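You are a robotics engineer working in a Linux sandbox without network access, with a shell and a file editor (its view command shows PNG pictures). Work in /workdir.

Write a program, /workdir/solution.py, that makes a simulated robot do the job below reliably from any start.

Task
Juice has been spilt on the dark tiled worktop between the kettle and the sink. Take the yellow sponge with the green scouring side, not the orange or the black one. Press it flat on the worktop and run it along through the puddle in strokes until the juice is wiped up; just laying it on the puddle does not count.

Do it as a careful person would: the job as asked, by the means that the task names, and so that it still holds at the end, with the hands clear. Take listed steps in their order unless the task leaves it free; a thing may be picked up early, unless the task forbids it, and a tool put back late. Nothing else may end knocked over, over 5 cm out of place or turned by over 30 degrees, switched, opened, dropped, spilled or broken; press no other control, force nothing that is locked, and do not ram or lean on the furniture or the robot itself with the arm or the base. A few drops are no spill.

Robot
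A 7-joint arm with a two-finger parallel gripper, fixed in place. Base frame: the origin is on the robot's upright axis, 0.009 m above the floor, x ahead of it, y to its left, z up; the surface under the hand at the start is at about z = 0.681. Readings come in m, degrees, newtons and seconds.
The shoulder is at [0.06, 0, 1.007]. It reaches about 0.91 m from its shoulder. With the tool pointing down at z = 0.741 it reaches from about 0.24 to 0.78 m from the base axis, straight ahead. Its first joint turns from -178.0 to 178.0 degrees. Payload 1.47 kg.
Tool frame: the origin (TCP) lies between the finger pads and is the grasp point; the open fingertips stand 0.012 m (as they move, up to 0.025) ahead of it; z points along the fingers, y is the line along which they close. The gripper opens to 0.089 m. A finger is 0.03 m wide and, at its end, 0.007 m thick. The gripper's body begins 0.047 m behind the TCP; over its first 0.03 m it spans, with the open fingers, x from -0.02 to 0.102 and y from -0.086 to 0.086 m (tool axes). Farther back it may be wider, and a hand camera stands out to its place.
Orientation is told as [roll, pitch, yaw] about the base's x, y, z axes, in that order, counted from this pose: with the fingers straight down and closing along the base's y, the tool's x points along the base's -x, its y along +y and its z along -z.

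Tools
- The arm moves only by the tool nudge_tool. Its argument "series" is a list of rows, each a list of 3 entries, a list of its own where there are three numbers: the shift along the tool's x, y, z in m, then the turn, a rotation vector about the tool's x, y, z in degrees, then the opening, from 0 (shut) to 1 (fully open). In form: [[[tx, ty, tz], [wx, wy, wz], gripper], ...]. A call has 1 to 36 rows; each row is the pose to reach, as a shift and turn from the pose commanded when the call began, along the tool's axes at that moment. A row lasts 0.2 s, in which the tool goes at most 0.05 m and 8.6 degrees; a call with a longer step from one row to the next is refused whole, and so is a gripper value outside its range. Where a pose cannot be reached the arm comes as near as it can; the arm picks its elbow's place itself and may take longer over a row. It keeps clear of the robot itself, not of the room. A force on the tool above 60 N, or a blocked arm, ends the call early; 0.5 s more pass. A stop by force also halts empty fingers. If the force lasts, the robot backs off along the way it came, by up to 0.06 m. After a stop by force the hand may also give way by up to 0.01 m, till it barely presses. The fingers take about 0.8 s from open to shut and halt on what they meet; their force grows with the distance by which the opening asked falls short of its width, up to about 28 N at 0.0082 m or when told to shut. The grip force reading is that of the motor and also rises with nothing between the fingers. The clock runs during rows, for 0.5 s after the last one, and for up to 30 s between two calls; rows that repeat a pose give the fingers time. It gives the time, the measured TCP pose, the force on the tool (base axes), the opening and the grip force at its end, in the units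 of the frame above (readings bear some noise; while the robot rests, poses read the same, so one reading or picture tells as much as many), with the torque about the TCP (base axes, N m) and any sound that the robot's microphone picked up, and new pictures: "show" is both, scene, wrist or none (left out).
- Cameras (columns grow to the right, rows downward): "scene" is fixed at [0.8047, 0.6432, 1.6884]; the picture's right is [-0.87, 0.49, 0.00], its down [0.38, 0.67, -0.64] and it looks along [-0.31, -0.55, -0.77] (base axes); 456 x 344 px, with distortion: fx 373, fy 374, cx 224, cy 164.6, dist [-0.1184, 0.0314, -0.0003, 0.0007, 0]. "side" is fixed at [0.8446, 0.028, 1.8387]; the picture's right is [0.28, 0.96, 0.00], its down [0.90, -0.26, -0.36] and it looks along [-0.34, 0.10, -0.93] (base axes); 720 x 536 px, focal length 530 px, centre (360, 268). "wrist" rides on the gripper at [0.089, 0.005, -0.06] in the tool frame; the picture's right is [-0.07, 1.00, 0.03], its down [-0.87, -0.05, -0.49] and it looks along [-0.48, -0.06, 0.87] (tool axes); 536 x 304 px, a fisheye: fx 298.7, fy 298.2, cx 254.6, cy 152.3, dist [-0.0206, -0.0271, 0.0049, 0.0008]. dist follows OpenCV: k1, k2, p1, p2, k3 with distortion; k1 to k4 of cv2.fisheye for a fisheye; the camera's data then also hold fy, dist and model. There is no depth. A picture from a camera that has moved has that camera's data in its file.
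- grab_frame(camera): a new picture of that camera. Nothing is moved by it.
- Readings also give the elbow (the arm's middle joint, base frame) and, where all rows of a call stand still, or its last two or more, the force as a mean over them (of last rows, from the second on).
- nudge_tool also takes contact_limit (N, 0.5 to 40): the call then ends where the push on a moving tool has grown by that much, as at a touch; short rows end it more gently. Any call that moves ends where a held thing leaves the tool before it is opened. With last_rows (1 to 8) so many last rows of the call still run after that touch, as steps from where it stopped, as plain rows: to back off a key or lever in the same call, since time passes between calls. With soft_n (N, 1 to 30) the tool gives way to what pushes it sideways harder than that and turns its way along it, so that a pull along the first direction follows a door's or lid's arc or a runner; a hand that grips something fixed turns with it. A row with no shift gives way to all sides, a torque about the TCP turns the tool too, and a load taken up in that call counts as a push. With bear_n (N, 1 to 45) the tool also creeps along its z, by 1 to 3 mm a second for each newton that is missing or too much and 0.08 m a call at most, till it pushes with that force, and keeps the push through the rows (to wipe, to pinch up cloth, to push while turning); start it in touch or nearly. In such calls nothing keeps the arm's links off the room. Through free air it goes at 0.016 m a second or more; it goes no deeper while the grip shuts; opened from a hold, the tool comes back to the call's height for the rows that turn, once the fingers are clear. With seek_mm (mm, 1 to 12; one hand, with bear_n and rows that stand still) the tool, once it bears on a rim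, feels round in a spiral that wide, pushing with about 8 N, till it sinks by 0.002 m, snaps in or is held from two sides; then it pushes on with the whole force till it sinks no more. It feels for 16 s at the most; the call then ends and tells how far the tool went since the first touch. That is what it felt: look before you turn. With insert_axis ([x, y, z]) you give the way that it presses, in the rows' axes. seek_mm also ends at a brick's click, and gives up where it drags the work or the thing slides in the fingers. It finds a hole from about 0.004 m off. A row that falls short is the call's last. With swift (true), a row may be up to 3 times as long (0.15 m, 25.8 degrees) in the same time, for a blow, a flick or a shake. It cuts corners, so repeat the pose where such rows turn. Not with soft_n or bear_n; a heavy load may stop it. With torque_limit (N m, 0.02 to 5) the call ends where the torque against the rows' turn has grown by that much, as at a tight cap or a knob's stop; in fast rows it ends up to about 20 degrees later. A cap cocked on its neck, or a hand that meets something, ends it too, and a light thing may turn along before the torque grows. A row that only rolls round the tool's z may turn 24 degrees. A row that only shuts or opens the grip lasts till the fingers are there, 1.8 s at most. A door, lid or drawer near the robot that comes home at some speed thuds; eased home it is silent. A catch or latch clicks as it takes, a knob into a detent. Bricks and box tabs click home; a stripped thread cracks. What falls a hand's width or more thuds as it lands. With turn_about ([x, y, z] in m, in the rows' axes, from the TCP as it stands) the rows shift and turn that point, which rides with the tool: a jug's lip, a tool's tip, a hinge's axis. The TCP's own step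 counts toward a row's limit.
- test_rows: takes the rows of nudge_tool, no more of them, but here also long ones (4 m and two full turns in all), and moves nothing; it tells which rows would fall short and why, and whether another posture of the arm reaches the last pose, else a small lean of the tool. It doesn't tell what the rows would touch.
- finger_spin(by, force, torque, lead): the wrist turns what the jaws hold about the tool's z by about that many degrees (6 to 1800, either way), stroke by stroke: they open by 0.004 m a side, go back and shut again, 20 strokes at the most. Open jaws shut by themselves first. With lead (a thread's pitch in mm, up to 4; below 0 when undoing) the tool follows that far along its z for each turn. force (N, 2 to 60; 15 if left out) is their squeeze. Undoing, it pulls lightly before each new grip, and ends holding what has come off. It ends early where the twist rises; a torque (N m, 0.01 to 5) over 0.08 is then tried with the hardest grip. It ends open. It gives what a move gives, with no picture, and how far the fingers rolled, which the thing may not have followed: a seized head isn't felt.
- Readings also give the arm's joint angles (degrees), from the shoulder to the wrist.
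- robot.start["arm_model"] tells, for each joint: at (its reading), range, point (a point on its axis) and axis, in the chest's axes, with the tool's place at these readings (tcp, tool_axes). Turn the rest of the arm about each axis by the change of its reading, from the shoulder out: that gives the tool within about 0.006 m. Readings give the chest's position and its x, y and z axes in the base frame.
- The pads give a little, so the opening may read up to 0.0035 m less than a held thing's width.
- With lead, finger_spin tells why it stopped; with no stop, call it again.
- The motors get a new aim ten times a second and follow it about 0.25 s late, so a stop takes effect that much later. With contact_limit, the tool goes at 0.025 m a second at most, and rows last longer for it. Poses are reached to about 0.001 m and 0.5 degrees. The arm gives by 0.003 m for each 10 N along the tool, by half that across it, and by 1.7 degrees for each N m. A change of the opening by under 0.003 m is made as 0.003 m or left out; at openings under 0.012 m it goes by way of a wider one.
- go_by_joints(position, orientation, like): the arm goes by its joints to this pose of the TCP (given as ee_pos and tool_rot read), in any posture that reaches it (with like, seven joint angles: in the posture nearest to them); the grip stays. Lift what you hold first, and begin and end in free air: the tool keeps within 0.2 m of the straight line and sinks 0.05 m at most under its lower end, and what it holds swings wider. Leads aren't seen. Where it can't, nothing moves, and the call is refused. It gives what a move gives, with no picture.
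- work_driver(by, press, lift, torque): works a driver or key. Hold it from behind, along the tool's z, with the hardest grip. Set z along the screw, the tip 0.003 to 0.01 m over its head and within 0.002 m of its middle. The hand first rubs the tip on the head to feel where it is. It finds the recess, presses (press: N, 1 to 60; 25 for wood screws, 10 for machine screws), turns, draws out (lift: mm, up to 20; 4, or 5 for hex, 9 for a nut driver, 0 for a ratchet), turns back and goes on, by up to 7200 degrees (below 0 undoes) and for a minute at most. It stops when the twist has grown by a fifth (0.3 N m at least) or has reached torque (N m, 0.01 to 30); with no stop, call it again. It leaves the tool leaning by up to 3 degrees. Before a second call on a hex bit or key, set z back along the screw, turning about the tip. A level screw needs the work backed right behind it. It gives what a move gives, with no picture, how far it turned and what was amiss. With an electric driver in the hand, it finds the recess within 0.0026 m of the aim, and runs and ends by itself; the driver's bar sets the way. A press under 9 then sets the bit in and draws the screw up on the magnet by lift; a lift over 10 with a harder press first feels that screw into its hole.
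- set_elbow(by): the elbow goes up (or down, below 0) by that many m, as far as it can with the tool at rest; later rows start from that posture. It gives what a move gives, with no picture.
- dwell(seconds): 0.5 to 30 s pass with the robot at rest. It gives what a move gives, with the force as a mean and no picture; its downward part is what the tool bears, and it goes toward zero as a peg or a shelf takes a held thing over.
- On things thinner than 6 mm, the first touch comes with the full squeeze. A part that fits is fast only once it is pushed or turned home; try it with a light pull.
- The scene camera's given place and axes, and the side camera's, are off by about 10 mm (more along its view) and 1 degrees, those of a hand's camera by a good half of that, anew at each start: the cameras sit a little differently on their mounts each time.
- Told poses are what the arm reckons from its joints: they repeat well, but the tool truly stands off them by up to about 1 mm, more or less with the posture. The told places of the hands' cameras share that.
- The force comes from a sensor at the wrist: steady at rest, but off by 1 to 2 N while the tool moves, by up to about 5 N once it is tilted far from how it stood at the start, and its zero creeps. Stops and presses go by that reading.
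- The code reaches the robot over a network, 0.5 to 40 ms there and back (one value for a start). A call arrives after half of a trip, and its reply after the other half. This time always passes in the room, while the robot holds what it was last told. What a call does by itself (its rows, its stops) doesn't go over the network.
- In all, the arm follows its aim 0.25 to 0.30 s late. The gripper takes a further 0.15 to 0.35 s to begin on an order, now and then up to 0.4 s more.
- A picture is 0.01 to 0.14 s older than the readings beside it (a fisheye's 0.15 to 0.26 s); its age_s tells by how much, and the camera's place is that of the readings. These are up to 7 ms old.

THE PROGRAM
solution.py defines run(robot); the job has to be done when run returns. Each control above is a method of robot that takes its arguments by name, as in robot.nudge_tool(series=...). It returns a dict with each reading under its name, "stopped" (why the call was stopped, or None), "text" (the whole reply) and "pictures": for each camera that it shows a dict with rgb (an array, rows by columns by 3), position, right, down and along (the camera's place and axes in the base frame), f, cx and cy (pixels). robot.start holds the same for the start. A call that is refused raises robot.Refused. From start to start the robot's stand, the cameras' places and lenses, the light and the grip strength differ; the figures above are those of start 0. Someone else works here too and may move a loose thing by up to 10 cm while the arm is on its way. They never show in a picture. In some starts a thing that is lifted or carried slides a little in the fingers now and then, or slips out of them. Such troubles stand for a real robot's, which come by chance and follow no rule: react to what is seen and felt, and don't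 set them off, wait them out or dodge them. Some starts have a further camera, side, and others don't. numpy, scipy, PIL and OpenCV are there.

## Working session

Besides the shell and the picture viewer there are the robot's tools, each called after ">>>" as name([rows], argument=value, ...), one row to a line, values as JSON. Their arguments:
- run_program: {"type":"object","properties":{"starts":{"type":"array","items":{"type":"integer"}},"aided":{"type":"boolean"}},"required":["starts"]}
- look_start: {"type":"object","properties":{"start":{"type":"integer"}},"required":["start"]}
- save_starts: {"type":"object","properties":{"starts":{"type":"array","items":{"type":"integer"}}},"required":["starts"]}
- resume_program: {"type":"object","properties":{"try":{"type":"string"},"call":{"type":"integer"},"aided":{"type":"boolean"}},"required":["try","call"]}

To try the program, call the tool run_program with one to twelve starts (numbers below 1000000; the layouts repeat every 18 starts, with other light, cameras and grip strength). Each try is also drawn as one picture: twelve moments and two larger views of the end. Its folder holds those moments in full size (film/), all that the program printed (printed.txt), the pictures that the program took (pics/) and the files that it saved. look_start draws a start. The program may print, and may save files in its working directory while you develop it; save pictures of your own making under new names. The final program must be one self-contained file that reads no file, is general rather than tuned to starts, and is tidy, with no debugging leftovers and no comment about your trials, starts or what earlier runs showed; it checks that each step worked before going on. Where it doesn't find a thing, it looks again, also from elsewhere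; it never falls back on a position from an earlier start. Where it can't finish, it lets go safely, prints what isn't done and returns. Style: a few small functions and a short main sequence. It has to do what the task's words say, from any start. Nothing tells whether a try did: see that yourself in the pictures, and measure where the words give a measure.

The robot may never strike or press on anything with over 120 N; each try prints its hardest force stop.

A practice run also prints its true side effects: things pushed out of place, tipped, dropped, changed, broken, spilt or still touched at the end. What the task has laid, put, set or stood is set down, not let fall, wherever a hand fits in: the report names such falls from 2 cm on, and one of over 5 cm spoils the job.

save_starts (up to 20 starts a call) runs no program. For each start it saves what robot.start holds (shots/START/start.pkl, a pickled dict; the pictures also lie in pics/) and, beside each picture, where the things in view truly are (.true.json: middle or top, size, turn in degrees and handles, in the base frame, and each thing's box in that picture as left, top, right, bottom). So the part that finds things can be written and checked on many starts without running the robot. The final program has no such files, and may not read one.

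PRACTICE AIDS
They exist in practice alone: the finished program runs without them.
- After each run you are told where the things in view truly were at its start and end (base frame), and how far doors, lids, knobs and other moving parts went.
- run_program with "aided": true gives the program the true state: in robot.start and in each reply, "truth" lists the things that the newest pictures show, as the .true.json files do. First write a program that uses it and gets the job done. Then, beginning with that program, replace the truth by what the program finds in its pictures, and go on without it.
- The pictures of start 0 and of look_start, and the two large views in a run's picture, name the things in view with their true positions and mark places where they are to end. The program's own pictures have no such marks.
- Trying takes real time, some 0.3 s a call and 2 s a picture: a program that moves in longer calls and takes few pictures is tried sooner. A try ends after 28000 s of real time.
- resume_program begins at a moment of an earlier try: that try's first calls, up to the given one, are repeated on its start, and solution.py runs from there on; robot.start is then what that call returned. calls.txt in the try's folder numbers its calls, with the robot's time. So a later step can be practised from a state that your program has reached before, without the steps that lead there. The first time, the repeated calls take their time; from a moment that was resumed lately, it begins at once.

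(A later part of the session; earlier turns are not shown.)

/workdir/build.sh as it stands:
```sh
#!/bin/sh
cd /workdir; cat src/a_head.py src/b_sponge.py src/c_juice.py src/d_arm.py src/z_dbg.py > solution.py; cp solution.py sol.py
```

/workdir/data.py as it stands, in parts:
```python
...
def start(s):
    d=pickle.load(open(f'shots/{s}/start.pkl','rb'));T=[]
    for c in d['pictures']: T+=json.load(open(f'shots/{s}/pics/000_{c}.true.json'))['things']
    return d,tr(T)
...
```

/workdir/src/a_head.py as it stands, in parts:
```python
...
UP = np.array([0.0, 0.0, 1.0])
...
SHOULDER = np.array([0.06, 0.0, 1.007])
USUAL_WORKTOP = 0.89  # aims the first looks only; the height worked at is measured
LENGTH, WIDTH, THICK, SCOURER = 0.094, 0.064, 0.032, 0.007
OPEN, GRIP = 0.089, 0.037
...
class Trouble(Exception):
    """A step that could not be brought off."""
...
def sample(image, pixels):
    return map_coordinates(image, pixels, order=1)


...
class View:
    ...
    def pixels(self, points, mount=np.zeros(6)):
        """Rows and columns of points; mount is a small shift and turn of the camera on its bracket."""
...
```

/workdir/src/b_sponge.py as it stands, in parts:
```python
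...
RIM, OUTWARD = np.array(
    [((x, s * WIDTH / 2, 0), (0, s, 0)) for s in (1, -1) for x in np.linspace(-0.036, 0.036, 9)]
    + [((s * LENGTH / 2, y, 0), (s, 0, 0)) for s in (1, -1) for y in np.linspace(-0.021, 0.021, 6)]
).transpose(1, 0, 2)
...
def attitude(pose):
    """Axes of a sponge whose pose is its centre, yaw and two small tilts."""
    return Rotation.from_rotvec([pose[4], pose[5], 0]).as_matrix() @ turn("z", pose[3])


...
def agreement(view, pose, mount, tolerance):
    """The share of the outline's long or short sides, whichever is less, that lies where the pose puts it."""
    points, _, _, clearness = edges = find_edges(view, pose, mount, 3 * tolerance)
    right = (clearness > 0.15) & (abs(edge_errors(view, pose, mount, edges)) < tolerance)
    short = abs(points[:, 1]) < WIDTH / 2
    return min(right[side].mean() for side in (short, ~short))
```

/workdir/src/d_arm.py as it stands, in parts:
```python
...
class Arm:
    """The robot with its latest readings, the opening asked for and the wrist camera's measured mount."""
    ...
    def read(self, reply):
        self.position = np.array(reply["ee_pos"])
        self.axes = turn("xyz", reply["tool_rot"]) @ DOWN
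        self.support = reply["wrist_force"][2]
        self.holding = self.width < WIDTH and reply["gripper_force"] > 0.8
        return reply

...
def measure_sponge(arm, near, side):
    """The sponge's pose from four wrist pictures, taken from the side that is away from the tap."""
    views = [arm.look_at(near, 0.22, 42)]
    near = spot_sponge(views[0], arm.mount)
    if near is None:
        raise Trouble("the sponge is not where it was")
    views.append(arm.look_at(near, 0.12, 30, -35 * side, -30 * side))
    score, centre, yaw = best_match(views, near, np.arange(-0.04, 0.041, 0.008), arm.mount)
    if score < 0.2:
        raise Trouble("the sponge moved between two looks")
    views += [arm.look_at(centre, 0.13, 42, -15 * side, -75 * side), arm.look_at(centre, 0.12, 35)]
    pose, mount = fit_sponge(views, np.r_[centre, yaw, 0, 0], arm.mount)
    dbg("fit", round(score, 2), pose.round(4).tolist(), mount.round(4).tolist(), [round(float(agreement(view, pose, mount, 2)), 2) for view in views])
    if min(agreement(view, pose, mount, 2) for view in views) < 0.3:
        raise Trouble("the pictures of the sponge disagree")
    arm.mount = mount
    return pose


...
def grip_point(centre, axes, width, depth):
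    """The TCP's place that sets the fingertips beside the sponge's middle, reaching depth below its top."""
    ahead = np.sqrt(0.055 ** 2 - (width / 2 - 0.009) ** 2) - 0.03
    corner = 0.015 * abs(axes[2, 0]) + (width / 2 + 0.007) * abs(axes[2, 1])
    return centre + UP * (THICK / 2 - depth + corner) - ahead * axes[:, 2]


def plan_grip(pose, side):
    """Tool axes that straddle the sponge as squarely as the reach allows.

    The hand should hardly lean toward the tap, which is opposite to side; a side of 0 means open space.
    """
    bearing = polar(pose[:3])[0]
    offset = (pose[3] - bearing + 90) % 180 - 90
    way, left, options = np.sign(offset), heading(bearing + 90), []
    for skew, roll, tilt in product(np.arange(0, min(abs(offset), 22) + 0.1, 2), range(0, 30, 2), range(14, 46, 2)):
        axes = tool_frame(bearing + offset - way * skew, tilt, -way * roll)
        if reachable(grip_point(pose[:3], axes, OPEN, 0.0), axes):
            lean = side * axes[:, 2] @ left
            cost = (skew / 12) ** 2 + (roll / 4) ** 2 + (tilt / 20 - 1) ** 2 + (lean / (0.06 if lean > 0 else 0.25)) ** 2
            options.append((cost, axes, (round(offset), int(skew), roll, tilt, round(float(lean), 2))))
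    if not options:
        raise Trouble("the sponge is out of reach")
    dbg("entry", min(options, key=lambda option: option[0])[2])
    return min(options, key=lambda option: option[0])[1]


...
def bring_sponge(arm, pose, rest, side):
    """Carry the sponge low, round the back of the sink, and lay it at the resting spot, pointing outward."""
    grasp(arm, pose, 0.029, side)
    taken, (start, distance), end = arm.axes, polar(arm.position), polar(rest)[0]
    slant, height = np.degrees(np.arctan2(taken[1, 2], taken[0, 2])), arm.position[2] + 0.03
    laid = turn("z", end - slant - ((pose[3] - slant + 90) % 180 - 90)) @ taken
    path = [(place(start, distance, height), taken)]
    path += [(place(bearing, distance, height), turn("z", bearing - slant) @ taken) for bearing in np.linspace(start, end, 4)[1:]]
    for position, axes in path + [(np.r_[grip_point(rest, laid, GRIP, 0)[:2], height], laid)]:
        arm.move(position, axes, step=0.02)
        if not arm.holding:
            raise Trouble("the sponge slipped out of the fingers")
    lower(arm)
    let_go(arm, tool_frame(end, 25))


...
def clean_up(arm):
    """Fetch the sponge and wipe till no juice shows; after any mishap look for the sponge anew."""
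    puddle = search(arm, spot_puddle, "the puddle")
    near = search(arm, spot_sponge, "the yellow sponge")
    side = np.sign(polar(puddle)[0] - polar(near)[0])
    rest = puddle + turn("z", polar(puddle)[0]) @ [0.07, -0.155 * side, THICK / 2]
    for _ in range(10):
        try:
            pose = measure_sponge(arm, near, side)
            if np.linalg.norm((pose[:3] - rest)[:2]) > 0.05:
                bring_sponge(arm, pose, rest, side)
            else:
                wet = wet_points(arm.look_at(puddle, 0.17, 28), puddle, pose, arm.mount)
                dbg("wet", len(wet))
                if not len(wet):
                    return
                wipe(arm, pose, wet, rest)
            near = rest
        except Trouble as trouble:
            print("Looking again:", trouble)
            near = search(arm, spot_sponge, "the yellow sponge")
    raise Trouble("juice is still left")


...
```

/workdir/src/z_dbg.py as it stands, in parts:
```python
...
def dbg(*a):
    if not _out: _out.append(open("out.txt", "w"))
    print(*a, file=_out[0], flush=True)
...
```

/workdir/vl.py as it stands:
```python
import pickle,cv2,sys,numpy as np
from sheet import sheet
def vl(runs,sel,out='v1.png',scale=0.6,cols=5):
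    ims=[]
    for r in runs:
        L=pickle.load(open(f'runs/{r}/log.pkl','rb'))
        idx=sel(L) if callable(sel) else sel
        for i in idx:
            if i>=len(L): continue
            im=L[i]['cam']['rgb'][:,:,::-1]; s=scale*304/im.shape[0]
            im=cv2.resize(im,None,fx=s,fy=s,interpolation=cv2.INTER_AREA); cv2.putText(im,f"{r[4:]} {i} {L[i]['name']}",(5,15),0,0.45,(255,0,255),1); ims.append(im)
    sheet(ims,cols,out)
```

```bash
cd /workdir && python3 -c "
import json
for s in (0,3,5):
  for c in ('scene','side','wrist'):
    for t in json.load(open(f'shots/{s}/pics/000_{c}.true.json'))['things']: print(s,c,{k:v for k,v in t.items() if k not in('corners','box')})
"; cat runs/011_start22/out.txt | cut -c1-190 | head -120
```

```text
0 scene {'name': 'sponge', 'centre': [0.834, 0.006, 0.928], 'top_z': 0.944}
0 scene {'name': 'tap spout', 'centre': [0.759, -0.158, 1.138], 'handles': [[0.725, -0.152, 1.141]], 'moves': 'turns', 'axis': [0.0, 0.0, 1.0], 'pivot': [0.853, -0.175, 1.081], 'now': -14.0, 'shut_open': [0.0, 60.0]}
0 side {'name': 'sponge', 'centre': [0.834, 0.006, 0.928], 'top_z': 0.944}
0 side {'name': 'tap spout', 'centre': [0.759, -0.158, 1.138], 'handles': [[0.725, -0.152, 1.141]], 'moves': 'turns', 'axis': [0.0, 0.0, 1.0], 'pivot': [0.853, -0.175, 1.081], 'now': -14.0, 'shut_open': [0.0, 60.0]}
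0 wrist {'name': 'sponge', 'centre': [0.834, 0.006, 0.928], 'top_z': 0.944}
0 wrist {'name': 'tap spout', 'centre': [0.759, -0.158, 1.138], 'handles': [[0.725, -0.152, 1.141]], 'moves': 'turns', 'axis': [0.0, 0.0, 1.0], 'pivot': [0.853, -0.175, 1.081], 'now': -14.0, 'shut_open': [0.0, 60.0]}
3 scene {'name': 'sponge', 'centre': [0.491, -0.704, 0.943], 'top_z': 0.959}
3 scene {'name': 'teaspoon', 'centre': [0.494, -0.095, 0.745], 'size': [0.136, 0.028, 0.006], 'yaw': -53.0, 'tilt': 0, 'foot_top_z': [0.742, 0.748]}
3 scene {'name': 'teaspoon', 'centre': [0.533, -0.064, 0.745], 'size': [0.136, 0.028, 0.006], 'yaw': -53.0, 'tilt': 0, 'foot_top_z': [0.742, 0.748]}
3 side {'name': 'sponge', 'centre': [0.491, -0.704, 0.943], 'top_z': 0.959}
3 side {'name': 'teaspoon', 'centre': [0.494, -0.095, 0.745], 'size': [0.136, 0.028, 0.006], 'yaw': -53.0, 'tilt': 0, 'foot_top_z': [0.742, 0.748]}
3 side {'name': 'teaspoon', 'centre': [0.533, -0.064, 0.745], 'size': [0.136, 0.028, 0.006], 'yaw': -53.0, 'tilt': 0, 'foot_top_z': [0.742, 0.748]}
3 wrist {'name': 'sponge', 'centre': [0.491, -0.704, 0.943], 'top_z': 0.959}
3 wrist {'name': 'teaspoon', 'centre': [0.494, -0.095, 0.745], 'size': [0.136, 0.028, 0.006], 'yaw': -53.0, 'tilt': 0, 'foot_top_z': [0.742, 0.748]}
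3 wrist {'name': 'teaspoon', 'centre': [0.533, -0.064, 0.745], 'size': [0.136, 0.028, 0.006], 'yaw': -53.0, 'tilt': 0, 'foot_top_z': [0.742, 0.748]}
5 scene {'name': 'sponge', 'centre': [0.552, -0.637, 0.935], 'top_z': 0.951}
5 side {'name': 'sponge', 'centre': [0.552, -0.637, 0.935], 'top_z': 0.951}
5 wrist {'name': 'sponge', 'centre': [0.552, -0.637, 0.935], 'top_z': 0.951}
__init__ 0.0 b-62.6 r0.485 z1.0673 [-63, 1, 0, 99, 0, 80, 117] [0.0, 0.0, 0.0] 0.0887 0.0  
search/withdraw 1.4 b-62.7 r0.484 z1.2101 [-62, 10, -2, 64, 0, 106, 117] [0.0, 0.2, -0.3] 0.0887 0.0  
   pic 0 scene [([0.472, -0.725, 0.929], 0.016, 114)]
search/swing 4.6 b-18.4 r0.450 z1.2099 [-18, -33, 0, 126, 0, 46, 0] [0.7, 0.5, 1.2] 0.0887 0.1  
search/swing 5.5 b-18.4 r0.450 z1.2101 [-18, -33, 0, 126, 0, 46, 0] [0.5, 0.8, 1.3] 0.0887 0.2  
search/settled_picture 6.5 b-18.4 r0.450 z1.2101 [-18, -33, 0, 126, 0, 46, 0] [0.6, 0.8, 1.3] 0.0887 0.1  
   pic 1 wrist [([0.472, -0.725, 0.929], 0.016, 114)]
search/withdraw 7.4 b-18.4 r0.450 z1.2101 [-18, -33, 0, 126, 0, 46, 0] [0.5, 0.8, 1.4] 0.0887 0.1  
   pic 2 scene [([0.472, -0.725, 0.929], 0.016, 114)]
search/swing 9.9 b-61.5 r0.595 z1.2098 [-58, -6, -4, 102, -1, 41, 0] [0.4, 0.7, 0.6] 0.0887 0.1  
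search/swing 10.8 b-61.5 r0.595 z1.2098 [-58, -6, -4, 102, 0, 41, 0] [0.4, 0.7, 0.6] 0.0887 0.1  
search/settled_picture 11.8 b-61.5 r0.595 z1.2098 [-58, -6, -4, 102, 0, 41, 0] [0.4, 0.6, 0.6] 0.0887 0.0  
   pic 3 wrist [([0.472, -0.725, 0.929], 0.016, 114), ([0.473, -0.706, 0.897], 0.016, 135)]
measure_sponge/look_at 14.4 b-60.6 r0.697 z1.0861 [-57, 16, -4, 96, 3, 27, -2] [0.5, 0.4, 0.5] 0.0887 0.2  
measure_sponge/look_at/settled_pic 15.4 b-60.6 r0.697 z1.0859 [-57, 16, -4, 96, 3, 27, -2] [0.5, 0.4, 0.5] 0.0887 0.1  
   pic 4 wrist [([0.472, -0.725, 0.929], 0.016, 114), ([0.473, -0.706, 0.897], 0.016, 135)]
measure_sponge/look_at 17.7 b-56.5 r0.785 z1.0080 [-42, 52, -12, 48, -33, 59, -14] [0.5, 0.7, -0.9] 0.0887 0.0  
measure_sponge/look_at/settled_pic 18.8 b-56.5 r0.784 z1.0065 [-42, 52, -12, 49, -33, 58, -14] [0.3, 0.3, -1.4] 0.0887 0.0  
   pic 5 wrist [([0.472, -0.725, 0.929], 0.016, 114), ([0.473, -0.706, 0.897], 0.016, 135)]
measure_sponge/look_at 21.2 b-58.1 r0.752 z1.0317 [-57, 30, 1, 84, -32, 27, -54] [0.0, 0.3, -0.7] 0.0887 0.1  
measure_sponge/look_at/settled_pic 22.3 b-58.1 r0.752 z1.0321 [-57, 30, 1, 84, -32, 27, -54] [0.1, 0.6, -0.1] 0.0887 0.1  
   pic 6 wrist [([0.472, -0.725, 0.929], 0.016, 114), ([0.473, -0.706, 0.897], 0.016, 135)]
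measure_sponge/look_at 25.5 b-60.1 r0.771 z1.0357 [-59, 37, -1, 69, 1, 40, -1] [0.3, 0.6, 0.3] 0.0887 0.1  
measure_sponge/look_at/settled_pic 26.5 b-60.1 r0.771 z1.0357 [-59, 36, -1, 69, 1, 40, -1] [0.3, 0.5, 0.3] 0.0887 0.0  
   pic 7 wrist [([0.472, -0.725, 0.929], 0.016, 114), ([0.473, -0.706, 0.897], 0.016, 135)]
fit 0.35 [0.4723, -0.7256, 0.9294, 114.0336, 0.0136, -0.0017] [-0.0041, 0.0057, 0.0068, -0.0004, -0.0068, -0.0] [0.83, 0.75, 0.89, 0.75]
entry (-6, 0, 0, 34, -0.05)
bring_sponge/grasp 28.4 b-60.4 r0.799 z1.0152 [-57, 46, -5, 56, -1, 44, 7] [0.1, 0.5, 0.2] 0.0887 0.1  
bring_sponge/grasp/settled_picture 29.4 b-60.4 r0.799 z1.0154 [-57, 46, -5, 56, -1, 44, 7] [0.1, 0.5, 0.3] 0.0887 0.0  
   pic 8 wrist [([0.472, -0.725, 0.929], 0.016, 114), ([0.473, -0.706, 0.897], 0.016, 135)]
check 0.75
bring_sponge/grasp 31.5 b-60.3 r0.828 z0.9676 [-58, 58, -4, 42, 0, 46, 7] [0.3, 0.7, 0.4] 0.0887 0.1  
bring_sponge/grasp 33.2 b-60.3 r0.825 z0.9391 [-57, 57, -5, 50, 0, 40, 7] [0.3, 0.7, 0.6] 0.0887 0.0  
bring_sponge/grasp 34.6 b-60.3 r0.824 z0.9397 [-58, 57, -5, 50, 0, 40, 7] [0.2, 0.6, 0.4] 0.072 0.1  
bring_sponge/grasp 35.9 b-60.3 r0.822 z0.9442 [-57, 56, -5, 51, 0, 40, 7] [0.2, 0.7, 2.5] 0.0555 4.5  
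bring_sponge/grasp 37.5 b-60.3 r0.821 z0.9465 [-57, 55, -5, 52, 0, 39, 7] [0.0, 0.9, 3.9] 0.038 9.9  
bring_sponge/grasp 39.0 b-60.3 r0.821 z0.9463 [-57, 55, -5, 53, 0, 38, 7] [0.1, 0.6, 3.8] 0.0395 9.0  
bring_sponge 40.5 b-60.3 r0.821 z0.9738 [-57, 55, -5, 48, 0, 44, 7] [0.3, 0.3, 0.3] 0.0385 8.5  
   pic 9 wrist [([0.473, -0.726, 0.953], 0.018, 114), ([0.473, -0.706, 0.897], 0.016, 135)]
bring_sponge 42.7 b-51.1 r0.822 z0.9758 [-51, 54, 0, 48, 0, 43, 0] [0.3, 0.5, 0.9] 0.0385 8.1  
   pic 10 wrist [([0.586, -0.651, 0.954], 0.019, 129), ([0.473, -0.706, 0.897], 0.016, 135)]
bring_sponge 45.0 b-41.9 r0.821 z0.9756 [-42, 54, 1, 50, -2, 42, 1] [0.7, 0.8, 1.2] 0.0385 7.6  
   pic 11 wrist [([0.682, -0.557, 0.955], 0.018, 137), ([0.473, -0.706, 0.897], 0.016, 135)]
bring_sponge 47.3 b-32.7 r0.821 z0.9764 [-35, 54, 6, 50, -6, 42, 2] [0.7, 0.1, 1.2] 0.0385 8.3  
   pic 12 wrist [([0.763, -0.451, 0.955], 0.019, 148), ([0.473, -0.706, 0.897], 0.016, 135)]
bring_sponge 49.4 b-32.7 r0.683 z0.9770 [-38, 21, 6, 103, -5, 22, 4] [0.4, 0.3, 1.1] 0.0385 7.7  
   pic 13 wrist [([0.647, -0.377, 0.956], 0.019, 147), ([0.473, -0.706, 0.897], 0.016, 135)]
bring_sponge/lower 52.8 b-32.8 r0.684 z0.9192 [-37, 26, 4, 106, -6, 14, 4] [0.4, 0.6, 2.5] 0.0387 8.6 stopped in row 14: the force on the tool changed by as much as was asked; the commanded 
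   pic 14 wrist [([0.648, -0.377, 0.899], 0.018, 147), ([0.473, -0.706, 0.897], 0.016, 135)]
bring_sponge/lower/press 53.7 b-32.7 r0.684 z0.9181 [-37, 26, 4, 106, -6, 13, 4] [0.6, 0.3, 3.4] 0.0387 8.7  
bring_sponge/lower/press 54.5 b-32.7 r0.684 z0.9166 [-37, 26, 4, 106, -6, 13, 4] [0.5, 0.6, 4.5] 0.0387 9.3  
bring_sponge/let_go 56.3 b-32.7 r0.684 z0.9148 [-37, 26, 5, 106, -6, 13, 4] [0.6, 0.8, 1.2] 0.0887 0.1  
bring_sponge/let_go 57.3 b-32.7 r0.683 z0.9191 [-37, 28, 5, 97, -5, 30, 3] [0.5, 0.2, 1.0] 0.0887 0.0  
bring_sponge/let_go 59.3 b-32.7 r0.684 z0.9581 [-37, 26, 5, 94, -4, 36, 3] [0.3, 0.6, 0.9] 0.0887 0.1  
   pic 15 wrist [([0.646, -0.376, 0.898], 0.016, 147), ([0.473, -0.706, 0.897], 0.016, 135)]
measure_sponge/look_at 61.1 b-32.8 r0.550 z1.0701 [-38, -12, 6, 131, 3, 18, -2] [0.3, 0.8, 1.4] 0.0887 0.1  
measure_sponge/look_at/settled_pic 62.1 b-32.8 r0.550 z1.0698 [-38, -12, 6, 131, 3, 19, -2] [0.4, 0.9, 1.4] 0.0887 0.1  
   pic 16 wrist [([0.646, -0.376, 0.898], 0.016, 147), ([0.473, -0.706, 0.897], 0.016, 135)]
measure_sponge/look_at 64.5 b-27.3 r0.635 z1.0080 [-32, 18, 17, 100, -58, 54, 9] [0.8, 0.7, -0.1] 0.0887 0.1  
measure_sponge/look_at/settled_pic 65.5 b-27.3 r0.635 z1.0076 [-32, 17, 17, 100, -58, 54, 9] [0.3, 0.8, 0.1] 0.0887 0.1  
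   pic 17 wrist [([0.646, -0.376, 0.898], 0.016, 147)]
measure_sponge/look_at 68.2 b-30.4 r0.605 z0.9910 [-45, 6, 14, 122, -55, 16, -31] [0.6, 0.8, 0.8] 0.0887 0.0  
measure_sponge/look_at/settled_pic 69.2 b-30.4 r0.605 z0.9913 [-45, 6, 14, 122, -55, 16, -31] [0.7, 0.8, 1.0] 0.0887 0.0  
   pic 18 wrist [([0.646, -0.376, 0.898], 0.016, 147), ([0.473, -0.706, 0.897], 0.016, 135)]
measure_sponge/look_at 72.4 b-32.7 r0.623 z0.9956 [-48, 9, 15, 117, -6, 20, 4] [0.5, 0.7, 1.3] 0.0887 0.1  
measure_sponge/look_at/settled_pic 73.4 b-32.7 r0.623 z0.9958 [-48, 9, 15, 117, -6, 20, 4] [0.5, 0.8, 1.3] 0.0887 0.1  
   pic 19 wrist [([0.646, -0.376, 0.898], 0.016, 147), ([0.473, -0.706, 0.897], 0.016, 135)]
fit 0.41 [0.6449, -0.3749, 0.8989, 147.4082, 0.0052, 0.0129] [-0.0047, 0.007, 0.0046, 0.0006, -0.0094, -0.0005] [0.94, 0.92, 1.0, 0.94]
look_at 75.4 b-19.8 r0.530 z1.0398 [-46, -10, 25, 126, 8, 35, -5] [0.5, 0.5, 1.2] 0.0887 0.1  
look_at/settled_picture 76.4 b-19.8 r0.530 z1.0397 [-46, -10, 25, 126, 8, 35, -5] [0.5, 0.3, 1.4] 0.0887 0.1  
   pic 20 wrist [([0.646, -0.376, 0.898], 0.016, 147)]
wet 3904
entry (0, 0, 0, 20, 0.0)
wipe/grasp 78.1 b-32.6 r0.661 z0.9808 [-47, 24, 17, 91, -10, 46, 6] [0.3, 0.5, 1.2] 0.0887 0.0  
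wipe/grasp/settled_picture 79.2 b-32.6 r0.660 z0.9807 [-47, 24, 17, 92, -10, 46, 6] [0.1, 0.5, 0.9] 0.0887 0.1  
   pic 21 wrist [([0.646, -0.376, 0.898], 0.016, 147), ([0.473, -0.706, 0.897], 0.016, 135)]
check 1.0
wipe/grasp 80.4 b-32.6 r0.691 z0.9365 [-47, 32, 18, 86, -13, 44, 8] [0.3, 0.6, 0.8] 0.0887 0.1  
wipe/grasp 81.8 b-32.8 r0.689 z0.9186 [-46, 33, 17, 88, -14, 41, 8] [0.8, -0.2, 1.3] 0.0887 0.1  
wipe/grasp 83.2 b-32.6 r0.689 z0.9186 [-46, 33, 17, 88, -14, 41, 8] [0.5, 0.3, 1.2] 0.072 0.0  
wipe/grasp 84.5 b-32.6 r0.687 z0.9238 [-46, 32, 17, 89, -14, 41, 8] [-0.2, 0.7, 3.1] 0.0553 3.5  
wipe/grasp 85.9 b-32.7 r0.686 z0.9274 [-47, 32, 18, 89, -13, 41, 8] [0.3, 0.9, 5.7] 0.0375 7.0  
wipe/grasp 87.2 b-32.7 r0.687 z0.9267 [-47, 32, 18, 89, -13, 41, 8] [-0.3, 0.8, 5.8] 0.0385 7.3  
wipe/press 88.0 b-32.7 r0.687 z0.9263 [-47, 32, 18, 89, -13, 41, 8] [-0.4, 0.8, 6.3] 0.0385 7.2  
wipe/press 88.8 b-32.7 r0.687 z0.9250 [-47, 32, 17, 89, -13, 40, 8] [-0.5, 1.0, 7.5] 0.0387 7.3  
wipe/press 89.6 b-32.6 r0.687 z0.9238 [-47, 32, 17, 89, -14, 40, 8] [-0.4, 0.9, 8.3] 0.0387 8.9  
wipe/slide 91.1 b-27.5 r0.682 z0.9236 [-45, 32, 21, 90, -13, 40, 0] [-1.2, -2.5, 7.7] 0.0387 7.8  
wipe/slide 92.9 b-28.0 r0.584 z0.9235 [-53, 13, 25, 117, -4, 31, -6] [2.9, -0.7, 7.7] 0.0387 7.9  
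wipe/slide 94.5 b-27.2 r0.679 z0.9227 [-46, 31, 22, 91, -13, 40, 0] [-3.0, 2.1, 8.1] 0.0387 8.0  
wipe/slide 95.5 b-24.9 r0.678 z0.9229 [-43, 31, 22, 92, -14, 39, 4] [-1.1, -2.3, 7.8] 0.0387 8.4  
wipe/slide 97.7 b-25.7 r0.524 z0.9234 [-52, 1, 26, 131, 3, 27, -8] [2.9, -0.8, 8.1] 0.0387 8.0  
wipe/slide 99.9 b-24.7 r0.674 z0.9212 [-44, 31, 23, 92, -14, 41, 4] [-3.0, 1.6, 9.0] 0.0393 8.5  
wipe/slide 100.9 b-22.5 r0.678 z0.9214 [-40, 30, 22, 93, -16, 39, 8] [-1.8, -2.3, 8.7] 0.0387 7.6  
wipe/slide 103.3 b-22.5 r0.511 z0.9232 [-49, -1, 26, 133, 4, 27, -5] [3.1, -0.6, 7.6] 0.0387 7.7  
wipe/slide 105.7 b-22.1 r0.674 z0.9204 [-42, 31, 23, 92, -17, 40, 8] [-3.3, 1.6, 9.6] 0.0393 8.9  
wipe/slide 106.7 b-20.0 r0.680 z0.9209 [-38, 31, 22, 92, -18, 40, 12] [-2.3, -2.1, 9.0] 0.0393 8.5  
wipe/slide 109.1 b-19.3 r0.510 z0.9217 [-47, -1, 27, 134, 1, 26, 0] [3.5, -0.4, 8.6] 0.0387 8.3  
wipe/slide 111.5 b-19.6 r0.675 z0.9195 [-39, 31, 24, 92, -18, 41, 11] [-3.7, 1.7, 10.1] 0.0393 8.7  
wipe/slide 112.5 b-17.6 r0.682 z0.9198 [-35, 32, 22, 91, -20, 40, 16] [-2.8, -2.5, 9.7] 0.0393 8.6  
wipe/slide 114.9 b-15.9 r0.511 z0.9212 [-43, -1, 27, 133, -1, 27, 6] [3.3, -0.8, 8.6] 0.0387 8.6  
wipe/slide 117.3 b-17.1 r0.676 z0.9190 [-36, 32, 24, 91, -20, 41, 15] [-3.9, 2.1, 9.9] 0.0393 8.7  
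wipe/slide 118.3 b-15.1 r0.670 z0.9195 [-34, 30, 23, 94, -21, 39, 19] [-0.5, -3.0, 9.6] 0.0393 8.3  
wipe/slide 120.7 b-12.6 r0.515 z0.9199 [-40, 0, 28, 133, -6, 27, 13] [3.8, -1.0, 9.9] 0.0393 8.5  
wipe/slide 122.9 b-14.6 r0.664 z0.9180 [-35, 29, 25, 95, -22, 40, 20] [-4.2, 2.0, 10.9] 0.0393 9.2  
wipe/slide 125.7 b-32.5 r0.691 z0.9190 [-54, 35, 26, 87, -14, 41, -6] [1.3, 4.3, 10.0] 0.0393 8.9  
wipe 126.5 b-32.6 r0.690 z0.9214 [-54, 34, 26, 87, -14, 42, -6] [1.6, 3.2, 7.9] 0.0387 8.6  
wipe/let_go 129.3 b-32.5 r0.691 z0.9242 [-54, 34, 26, 87, -14, 42, -6] [0.3, 0.5, 0.8] 0.0887 0.0  
wipe/let_go 130.2 b-32.9 r0.690 z0.9206 [-54, 35, 26, 87, -14, 42, -6] [-0.1, 0.9, 1.6] 0.0887 0.1  
wipe/let_go 131.3 b-32.9 r0.690 z0.9606 [-54, 32, 26, 84, -13, 48, -6] [0.0, 0.5, 1.1] 0.0887 0.0  
   pic 22 wrist [([0.652, -0.373, 0.898], 0.016, 160), ([0.473, -0.706, 0.897], 0.016, 135)]
measure_sponge/look_at 133.8 b-32.7 r0.551 z1.0696 [-61, -13, 28, 131, 16, 19, -12] [0.4, 0.9, 1.4] 0.0887 0.0  
measure_sponge/look_at/settled_pic 134.9 b-32.7 r0.551 z1.0698 [-61, -13, 28, 131, 16, 19, -12] [0.3, 0.8, 1.3] 0.0887 0.1  
   pic 23 wrist [([0.652, -0.373, 0.898], 0.016, 160), ([0.473, -0.706, 0.897], 0.016, 135)]
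measure_sponge/look_at 138.0 b-27.1 r0.632 z1.0065 [-55, 22, 46, 100, -67, 62, 13] [0.1, 0.8, -0.1] 0.0887 0.0  
measure_sponge/look_at/settled_pic 139.1 b-27.1 r0.632 z1.0066 [-55, 22, 46, 100, -67, 62, 13] [0.1, 0.7, -0.1] 0.0887 0.1  
   pic 24 wrist [([0.652, -0.373, 0.898], 0.016, 160)]
measure_sponge/look_at 141.4 b-29.9 r0.610 z0.9908 [-76, 10, 48, 120, -63, 21, -27] [0.2, 0.6, 0.5] 0.0887 0.2  
measure_sponge/look_at/settled_pic 142.5 b-29.9 r0.610 z0.9910 [-76, 10, 48, 120, -63, 21, -27] [0.3, 1.0, 0.9] 0.0887 0.0  
   pic 25 wrist [([0.652, -0.373, 0.898], 0.016, 160), ([0.473, -0.706, 0.897], 0.016, 135)]
measure_sponge/look_at 145.6 b-32.1 r0.628 z0.9968 [-79, 14, 49, 115, -25, 22, 18] [0.5, 0.9, 1.1] 0.0887 0.0  
```

```bash
cd /workdir && python3 -c "
from vl import vl
vl(['011_start22'],lambda L:range(len(L)),cols=6,scale=0.5)
"
```

```text
(no output)
```

View /workdir/v1.png

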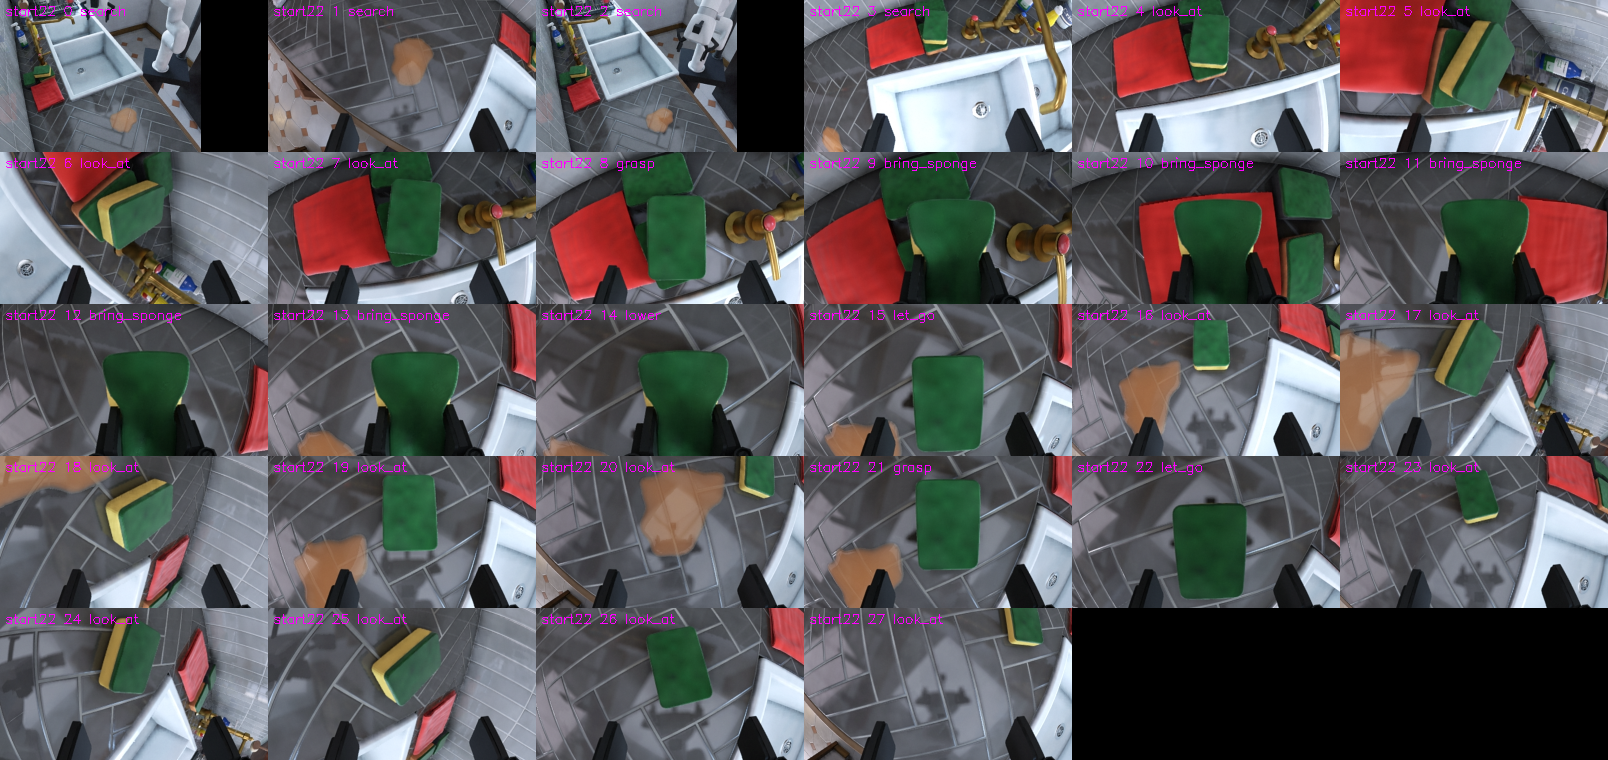

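```bash
cd /workdir && cp -r src src_v11 && python3 - <<'EOF'
import re
def sub(f,a,b):
    s=open(f).read(); assert s.count(a)==1,(f,a,s.count(a)); open(f,'w').write(s.replace(a,b))
sub('src/a_head.py','USUAL_WORKTOP = 0.89  # aims the first looks only; the height worked at is measured',
    'USUAL_WORKTOP = 0.89  # standard kitchen height, for aiming looks and for clearance; contacts are measured')
open('src/b_sponge.py','a').write('''

def is_yellow(views, pose, mount):
    """Whether the foam under the scouring side is yellow rather than orange or black."""
    colours = []
    for view in views:
        flank, out = pose[:3] + (RIM - 0.003 * UP) @ attitude(pose).T, OUTWARD @ attitude(pose).T
        seen = ((view.origin - flank) * out).sum(1) > 0.25 * np.linalg.norm(view.origin - flank, axis=1)
        colours.append([sample(plane, view.pixels(flank[seen], mount)) for plane in view.rgb])
    r, g, b = np.median(np.hstack(colours), axis=1)
    dbg("hue", round((g - b) / (r - b), 2), round(r / b, 2))
    return r > 1.2 * b and g - b > 0.52 * (r - b)
''')
sub('src/d_arm.py','''    if min(agreement(view, pose, mount, 2) for view in views) < 0.3:
        raise Trouble("the pictures of the sponge disagree")
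''','''    if min(agreement(view, pose, mount, 3) for view in views) < 0.3:
        raise Trouble("the pictures of the sponge disagree")
    if not is_yellow(views, pose, mount):
        raise Trouble("the sponge in view is not the yellow one")
''')
sub('src/d_arm.py','round(float(agreement(view, pose, mount, 2)), 2)','round(float(agreement(view, pose, mount, 3)), 2)')
sub('src/d_arm.py','''def plan_grip(pose, side):''','''def lift_for(pose):
    """How far the sponge has to rise to pass over the cloth and the other sponges."""
    return max(0.03, USUAL_WORKTOP + 0.068 - pose[2])


def plan_grip(pose, depth, side):''')
sub('src/d_arm.py','grip_point(pose[:3], axes, OPEN, 0.0), axes)','grip_point(pose[:3], axes, OPEN, depth - lift_for(pose)), axes)')
sub('src/d_arm.py','plan_grip(pose, side)\n','plan_grip(pose, depth, side)\n')
sub('src/d_arm.py','arm.position[2] + 0.03\n','arm.position[2] + lift_for(pose)\n')
sub('src/d_arm.py','raise Trouble("juice is still left")','raise Trouble("ten rounds did not bring it off")')
s=open('src/z_dbg.py').read()
s+='''
_follow = Arm.follow
_state = dict(calls=0, done=False)
def _faulty(self, poses, **options):
    import sys
    who = sys._getframe(3).f_code.co_name
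    if DROP and who == "bring_sponge" and not _state["done"]:
        key = int(abs(self.robot.start["ee_pos"][0]) * 1e4)
        call, share = DROP[key % len(DROP)]
        if _state["calls"] == call:
            _state["done"] = True
            n = max(int(round(share * len(poses))), 1); p, a, w = poses[n - 1]
            dbg("DROP", call, share, n, len(poses))
            _follow(self, poses[:n] + [(p, a, OPEN)])
            _follow(self, [(p + 0.02 * UP, a, OPEN)])
            return _follow(self, [(p + 0.02 * UP, a, w)])
        _state["calls"] += 1
    return _follow(self, poses, **options)
Arm.follow = _faulty
DROP = [(0, 1), (1, 0.15), (1, 0.3), (1, 0.45), (1, 1), (2, 0.35)]
'''
open('src/z_dbg.py','w').write(s)
EOF
./build.sh; python3 - <<'EOF'
import pickle
D=[(0, 1), (1, 0.15), (1, 0.3), (1, 0.45), (1, 1), (2, 0.35)]
for s in range(18):
    d=pickle.load(open(f'/workdir/shots/{s}/start.pkl','rb')); print(s,D[int(abs(d['ee_pos'][0])*1e4)%6],end='; ')
EOF
python3 -c "import sol"
```

```text
0 (1, 0.45); 1 (1, 1); 2 (1, 0.3); 3 (0, 1); 4 (2, 0.35); 5 (1, 0.15); 6 (0, 1); 7 (1, 1); 8 (1, 1); 9 (0, 1); 10 (1, 0.3); 11 (1, 0.3); 12 (2, 0.35); 13 (1, 0.15); 14 (1, 0.15); 15 (1, 0.3); 16 (1, 0.15); 17 (1, 0.3); 
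```

>>> run_program(starts=[0,1,2,3,4,5], aided=true)

```text
start 0: the program ran to its end; ended at 198 s after 160 calls; force stops 0; side effects: none; picture: runs/013_start0/film.png
truly, at the start (base frame, m): sponge middle [0.834, 0.006, 0.928]; tap spout middle [0.759, -0.158, 1.138], turned to -14.0 degrees (shut 0.0, open 60.0)
truly, at the end (base frame, m): sponge middle [0.675, 0.373, 0.897]
truly, parts that move: tap spout turns from 0 (shut) to 60 (open) degrees: -14 at the start, -14 to -14 on the way, -14 at the end; hot tap lever turns from 0 (shut) to 90 (open) degrees: 0 at the start, 0 to 0 on the way, 0 at the end; cold tap lever turns from 0 (shut) to 90 (open) degrees: 0 at the start, 0 to 0 on the way, 0 at the end; soap dispenser pump slides from 0 (shut) to 13 (open) mm: -0 at the start, -0 to -0 on the way, -0 at the end
Looking again: the sponge slipped out of the fingers
The juice is wiped up.

start 1: the program ran to its end; ended at 188 s after 155 calls; force stops 0; side effects: none; picture: runs/013_start1/film.png
truly, at the start (base frame, m): sponge middle [0.558, -0.653, 0.929]; tap spout middle [0.348, -0.709, 1.138], turned to -14.0 degrees (shut 0.0, open 60.0); sponge middle [0.54, -0.651, 0.897]; hot tap lever middle [0.445, -0.719, 0.961], turned to 0.0 degrees (shut 0.0, open 90.0); red dish cloth middle [0.649, -0.585, 0.886], its own corners [[0.764, -0.568, 0.884], [0.758, -0.566, 0.889], [0.645, -0.694, 0.889], [0.649, -0.695, 0.883]], 53% lying open
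truly, at the end (base frame, m): sponge middle [0.687, -0.305, 0.897]
truly, parts that move: tap spout turns from 0 (shut) to 60 (open) degrees: -14 at the start, -14 to -14 on the way, -14 at the end; hot tap lever turns from 0 (shut) to 90 (open) degrees: 0 at the start, 0 to 0 on the way, 0 at the end; cold tap lever turns from 0 (shut) to 90 (open) degrees: 0 at the start, 0 to 0 on the way, 0 at the end; soap dispenser pump slides from 0 (shut) to 13 (open) mm: -0 at the start, -0 to -0 on the way, -0 at the end; china cupboard right drawer slides from 0 (shut) to 390 (open) mm: 0 at the start, 0 to 0 on the way, 0 at the end
Looking again: the sponge slipped out of the fingers
The juice is wiped up.

start 2: the program ran to its end; ended at 156 s after 164 calls; force stops 0; side effects: sponge yellow was laid on the spill, not wiped over it; picture: runs/013_start2/film.png
truly, at the start (base frame, m): sponge middle [0.475, -0.694, 0.928]; tap spout middle [0.276, -0.713, 1.137], turned to -14.0 degrees (shut 0.0, open 60.0); hot tap lever middle [0.372, -0.73, 0.96], turned to 0.0 degrees (shut 0.0, open 90.0)
truly, at the end (base frame, m): sponge middle [0.645, -0.331, 0.897]
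truly, parts that move: tap spout turns from 0 (shut) to 60 (open) degrees: -14 at the start, -14 to -14 on the way, -14 at the end; hot tap lever turns from 0 (shut) to 90 (open) degrees: 0 at the start, 0 to 0 on the way, 0 at the end; cold tap lever turns from 0 (shut) to 90 (open) degrees: 0 at the start, 0 to 0 on the way, 0 at the end; soap dispenser pump slides from 0 (shut) to 13 (open) mm: -0 at the start, -0 to -0 on the way, -0 at the end; china cupboard right drawer slides from 0 (shut) to 390 (open) mm: 0 at the start, 0 to 0 on the way, 0 at the end
Looking again: the sponge slipped out of the fingers
Looking again: the sponge is not where it was
Looking again: the sponge is not where it was
Looking again: the sponge is not where it was
Looking again: the sponge is not where it was
Looking again: the sponge is not where it was
Looking again: the sponge is not where it was
Looking again: the sponge is not where it was
Looking again: the sponge is not where it was
The juice is not wiped up: ten rounds did not bring it off

start 3: the program ran to its end; ended at 128 s after 129 calls; force stops 0; side effects: sponge yellow tipped; sponge yellow was laid on the spill, not wiped over it; picture: runs/013_start3/film.png
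truly, at the start (base frame, m): sponge middle [0.491, -0.704, 0.943]; teaspoon middle [0.494, -0.095, 0.745], turned -53.0 degrees; teaspoon middle [0.533, -0.064, 0.745], turned -53.0 degrees
truly, at the end (base frame, m): sponge middle [0.436, -0.671, 0.927]; tap spout middle [0.273, -0.753, 1.152], turned to -14.0 degrees (shut 0.0, open 60.0); hot tap lever middle [0.368, -0.773, 0.975], turned to 0.0 degrees (shut 0.0, open 90.0); dish brush middle [0.26, -0.881, 1.34], turned 128.0 degrees; sponge middle [0.473, -0.74, 0.911]; red dish cloth middle [0.586, -0.663, 0.9], its own corners [[0.702, -0.66, 0.897], [0.697, -0.656, 0.903], [0.57, -0.772, 0.903], [0.573, -0.773, 0.897]], 53% lying open
truly, parts that move: tap spout turns from 0 (shut) to 60 (open) degrees: -14 at the start, -14 to -14 on the way, -14 at the end; hot tap lever turns from 0 (shut) to 90 (open) degrees: 0 at the start, 0 to 0 on the way, 0 at the end; cold tap lever turns from 0 (shut) to 90 (open) degrees: 0 at the start, 0 to 0 on the way, 0 at the end; soap dispenser pump slides from 0 (shut) to 13 (open) mm: -0 at the start, -0 to -0 on the way, -0 at the end
Looking again: the sponge slipped out of the fingers
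Looking again: the sponge is not where it was
Looking again: the sponge is not where it was
Looking again: the sponge is not where it was
Looking again: the sponge is not where it was
Looking again: the sponge is not where it was
Looking again: the sponge is not where it was
Looking again: the sponge is not where it was
Looking again: the sponge is not where it was
Looking again: the sponge is not where it was
The juice is not wiped up: ten rounds did not bring it off

start 4: the program ran to its end; ended at 181 s after 157 calls; force stops 0; side effects: none; picture: runs/013_start4/film.png
truly, at the start (base frame, m): sponge middle [0.473, -0.725, 0.929]; tap spout middle [0.277, -0.747, 1.139], turned to -14.0 degrees (shut 0.0, open 60.0); hot tap lever middle [0.373, -0.765, 0.961], turned to 0.0 degrees (shut 0.0, open 90.0)
truly, at the end (base frame, m): sponge middle [0.646, -0.372, 0.898]
truly, parts that move: tap spout turns from 0 (shut) to 60 (open) degrees: -14 at the start, -14 to -14 on the way, -14 at the end; hot tap lever turns from 0 (shut) to 90 (open) degrees: 0 at the start, 0 to 0 on the way, 0 at the end; cold tap lever turns from 0 (shut) to 90 (open) degrees: 0 at the start, 0 to 0 on the way, 0 at the end; soap dispenser pump slides from 0 (shut) to 13 (open) mm: -0 at the start, -0 to -0 on the way, -0 at the end
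Looking again: the sponge slipped out of the fingers
The juice is wiped up.

start 5: the program ran to its end; ended at 200 s after 166 calls; force stops 0; side effects: none; picture: runs/013_start5/film.png
truly, at the start (base frame, m): sponge middle [0.552, -0.637, 0.935]
truly, at the end (base frame, m): sponge middle [0.684, -0.293, 0.904]
truly, parts that move: tap spout turns from 0 (shut) to 60 (open) degrees: -14 at the start, -14 to -14 on the way, -14 at the end; hot tap lever turns from 0 (shut) to 90 (open) degrees: 0 at the start, 0 to 0 on the way, 0 at the end; cold tap lever turns from 0 (shut) to 90 (open) degrees: 0 at the start, 0 to 0 on the way, 0 at the end; soap dispenser pump slides from 0 (shut) to 13 (open) mm: -0 at the start, -0 to -0 on the way, -0 at the end; china cupboard right drawer slides from 0 (shut) to 390 (open) mm: 0 at the start, 0 to 0 on the way, 0 at the end
Looking again: the sponge slipped out of the fingers
Looking again: the sponge is not where it was
The juice is wiped up.
```

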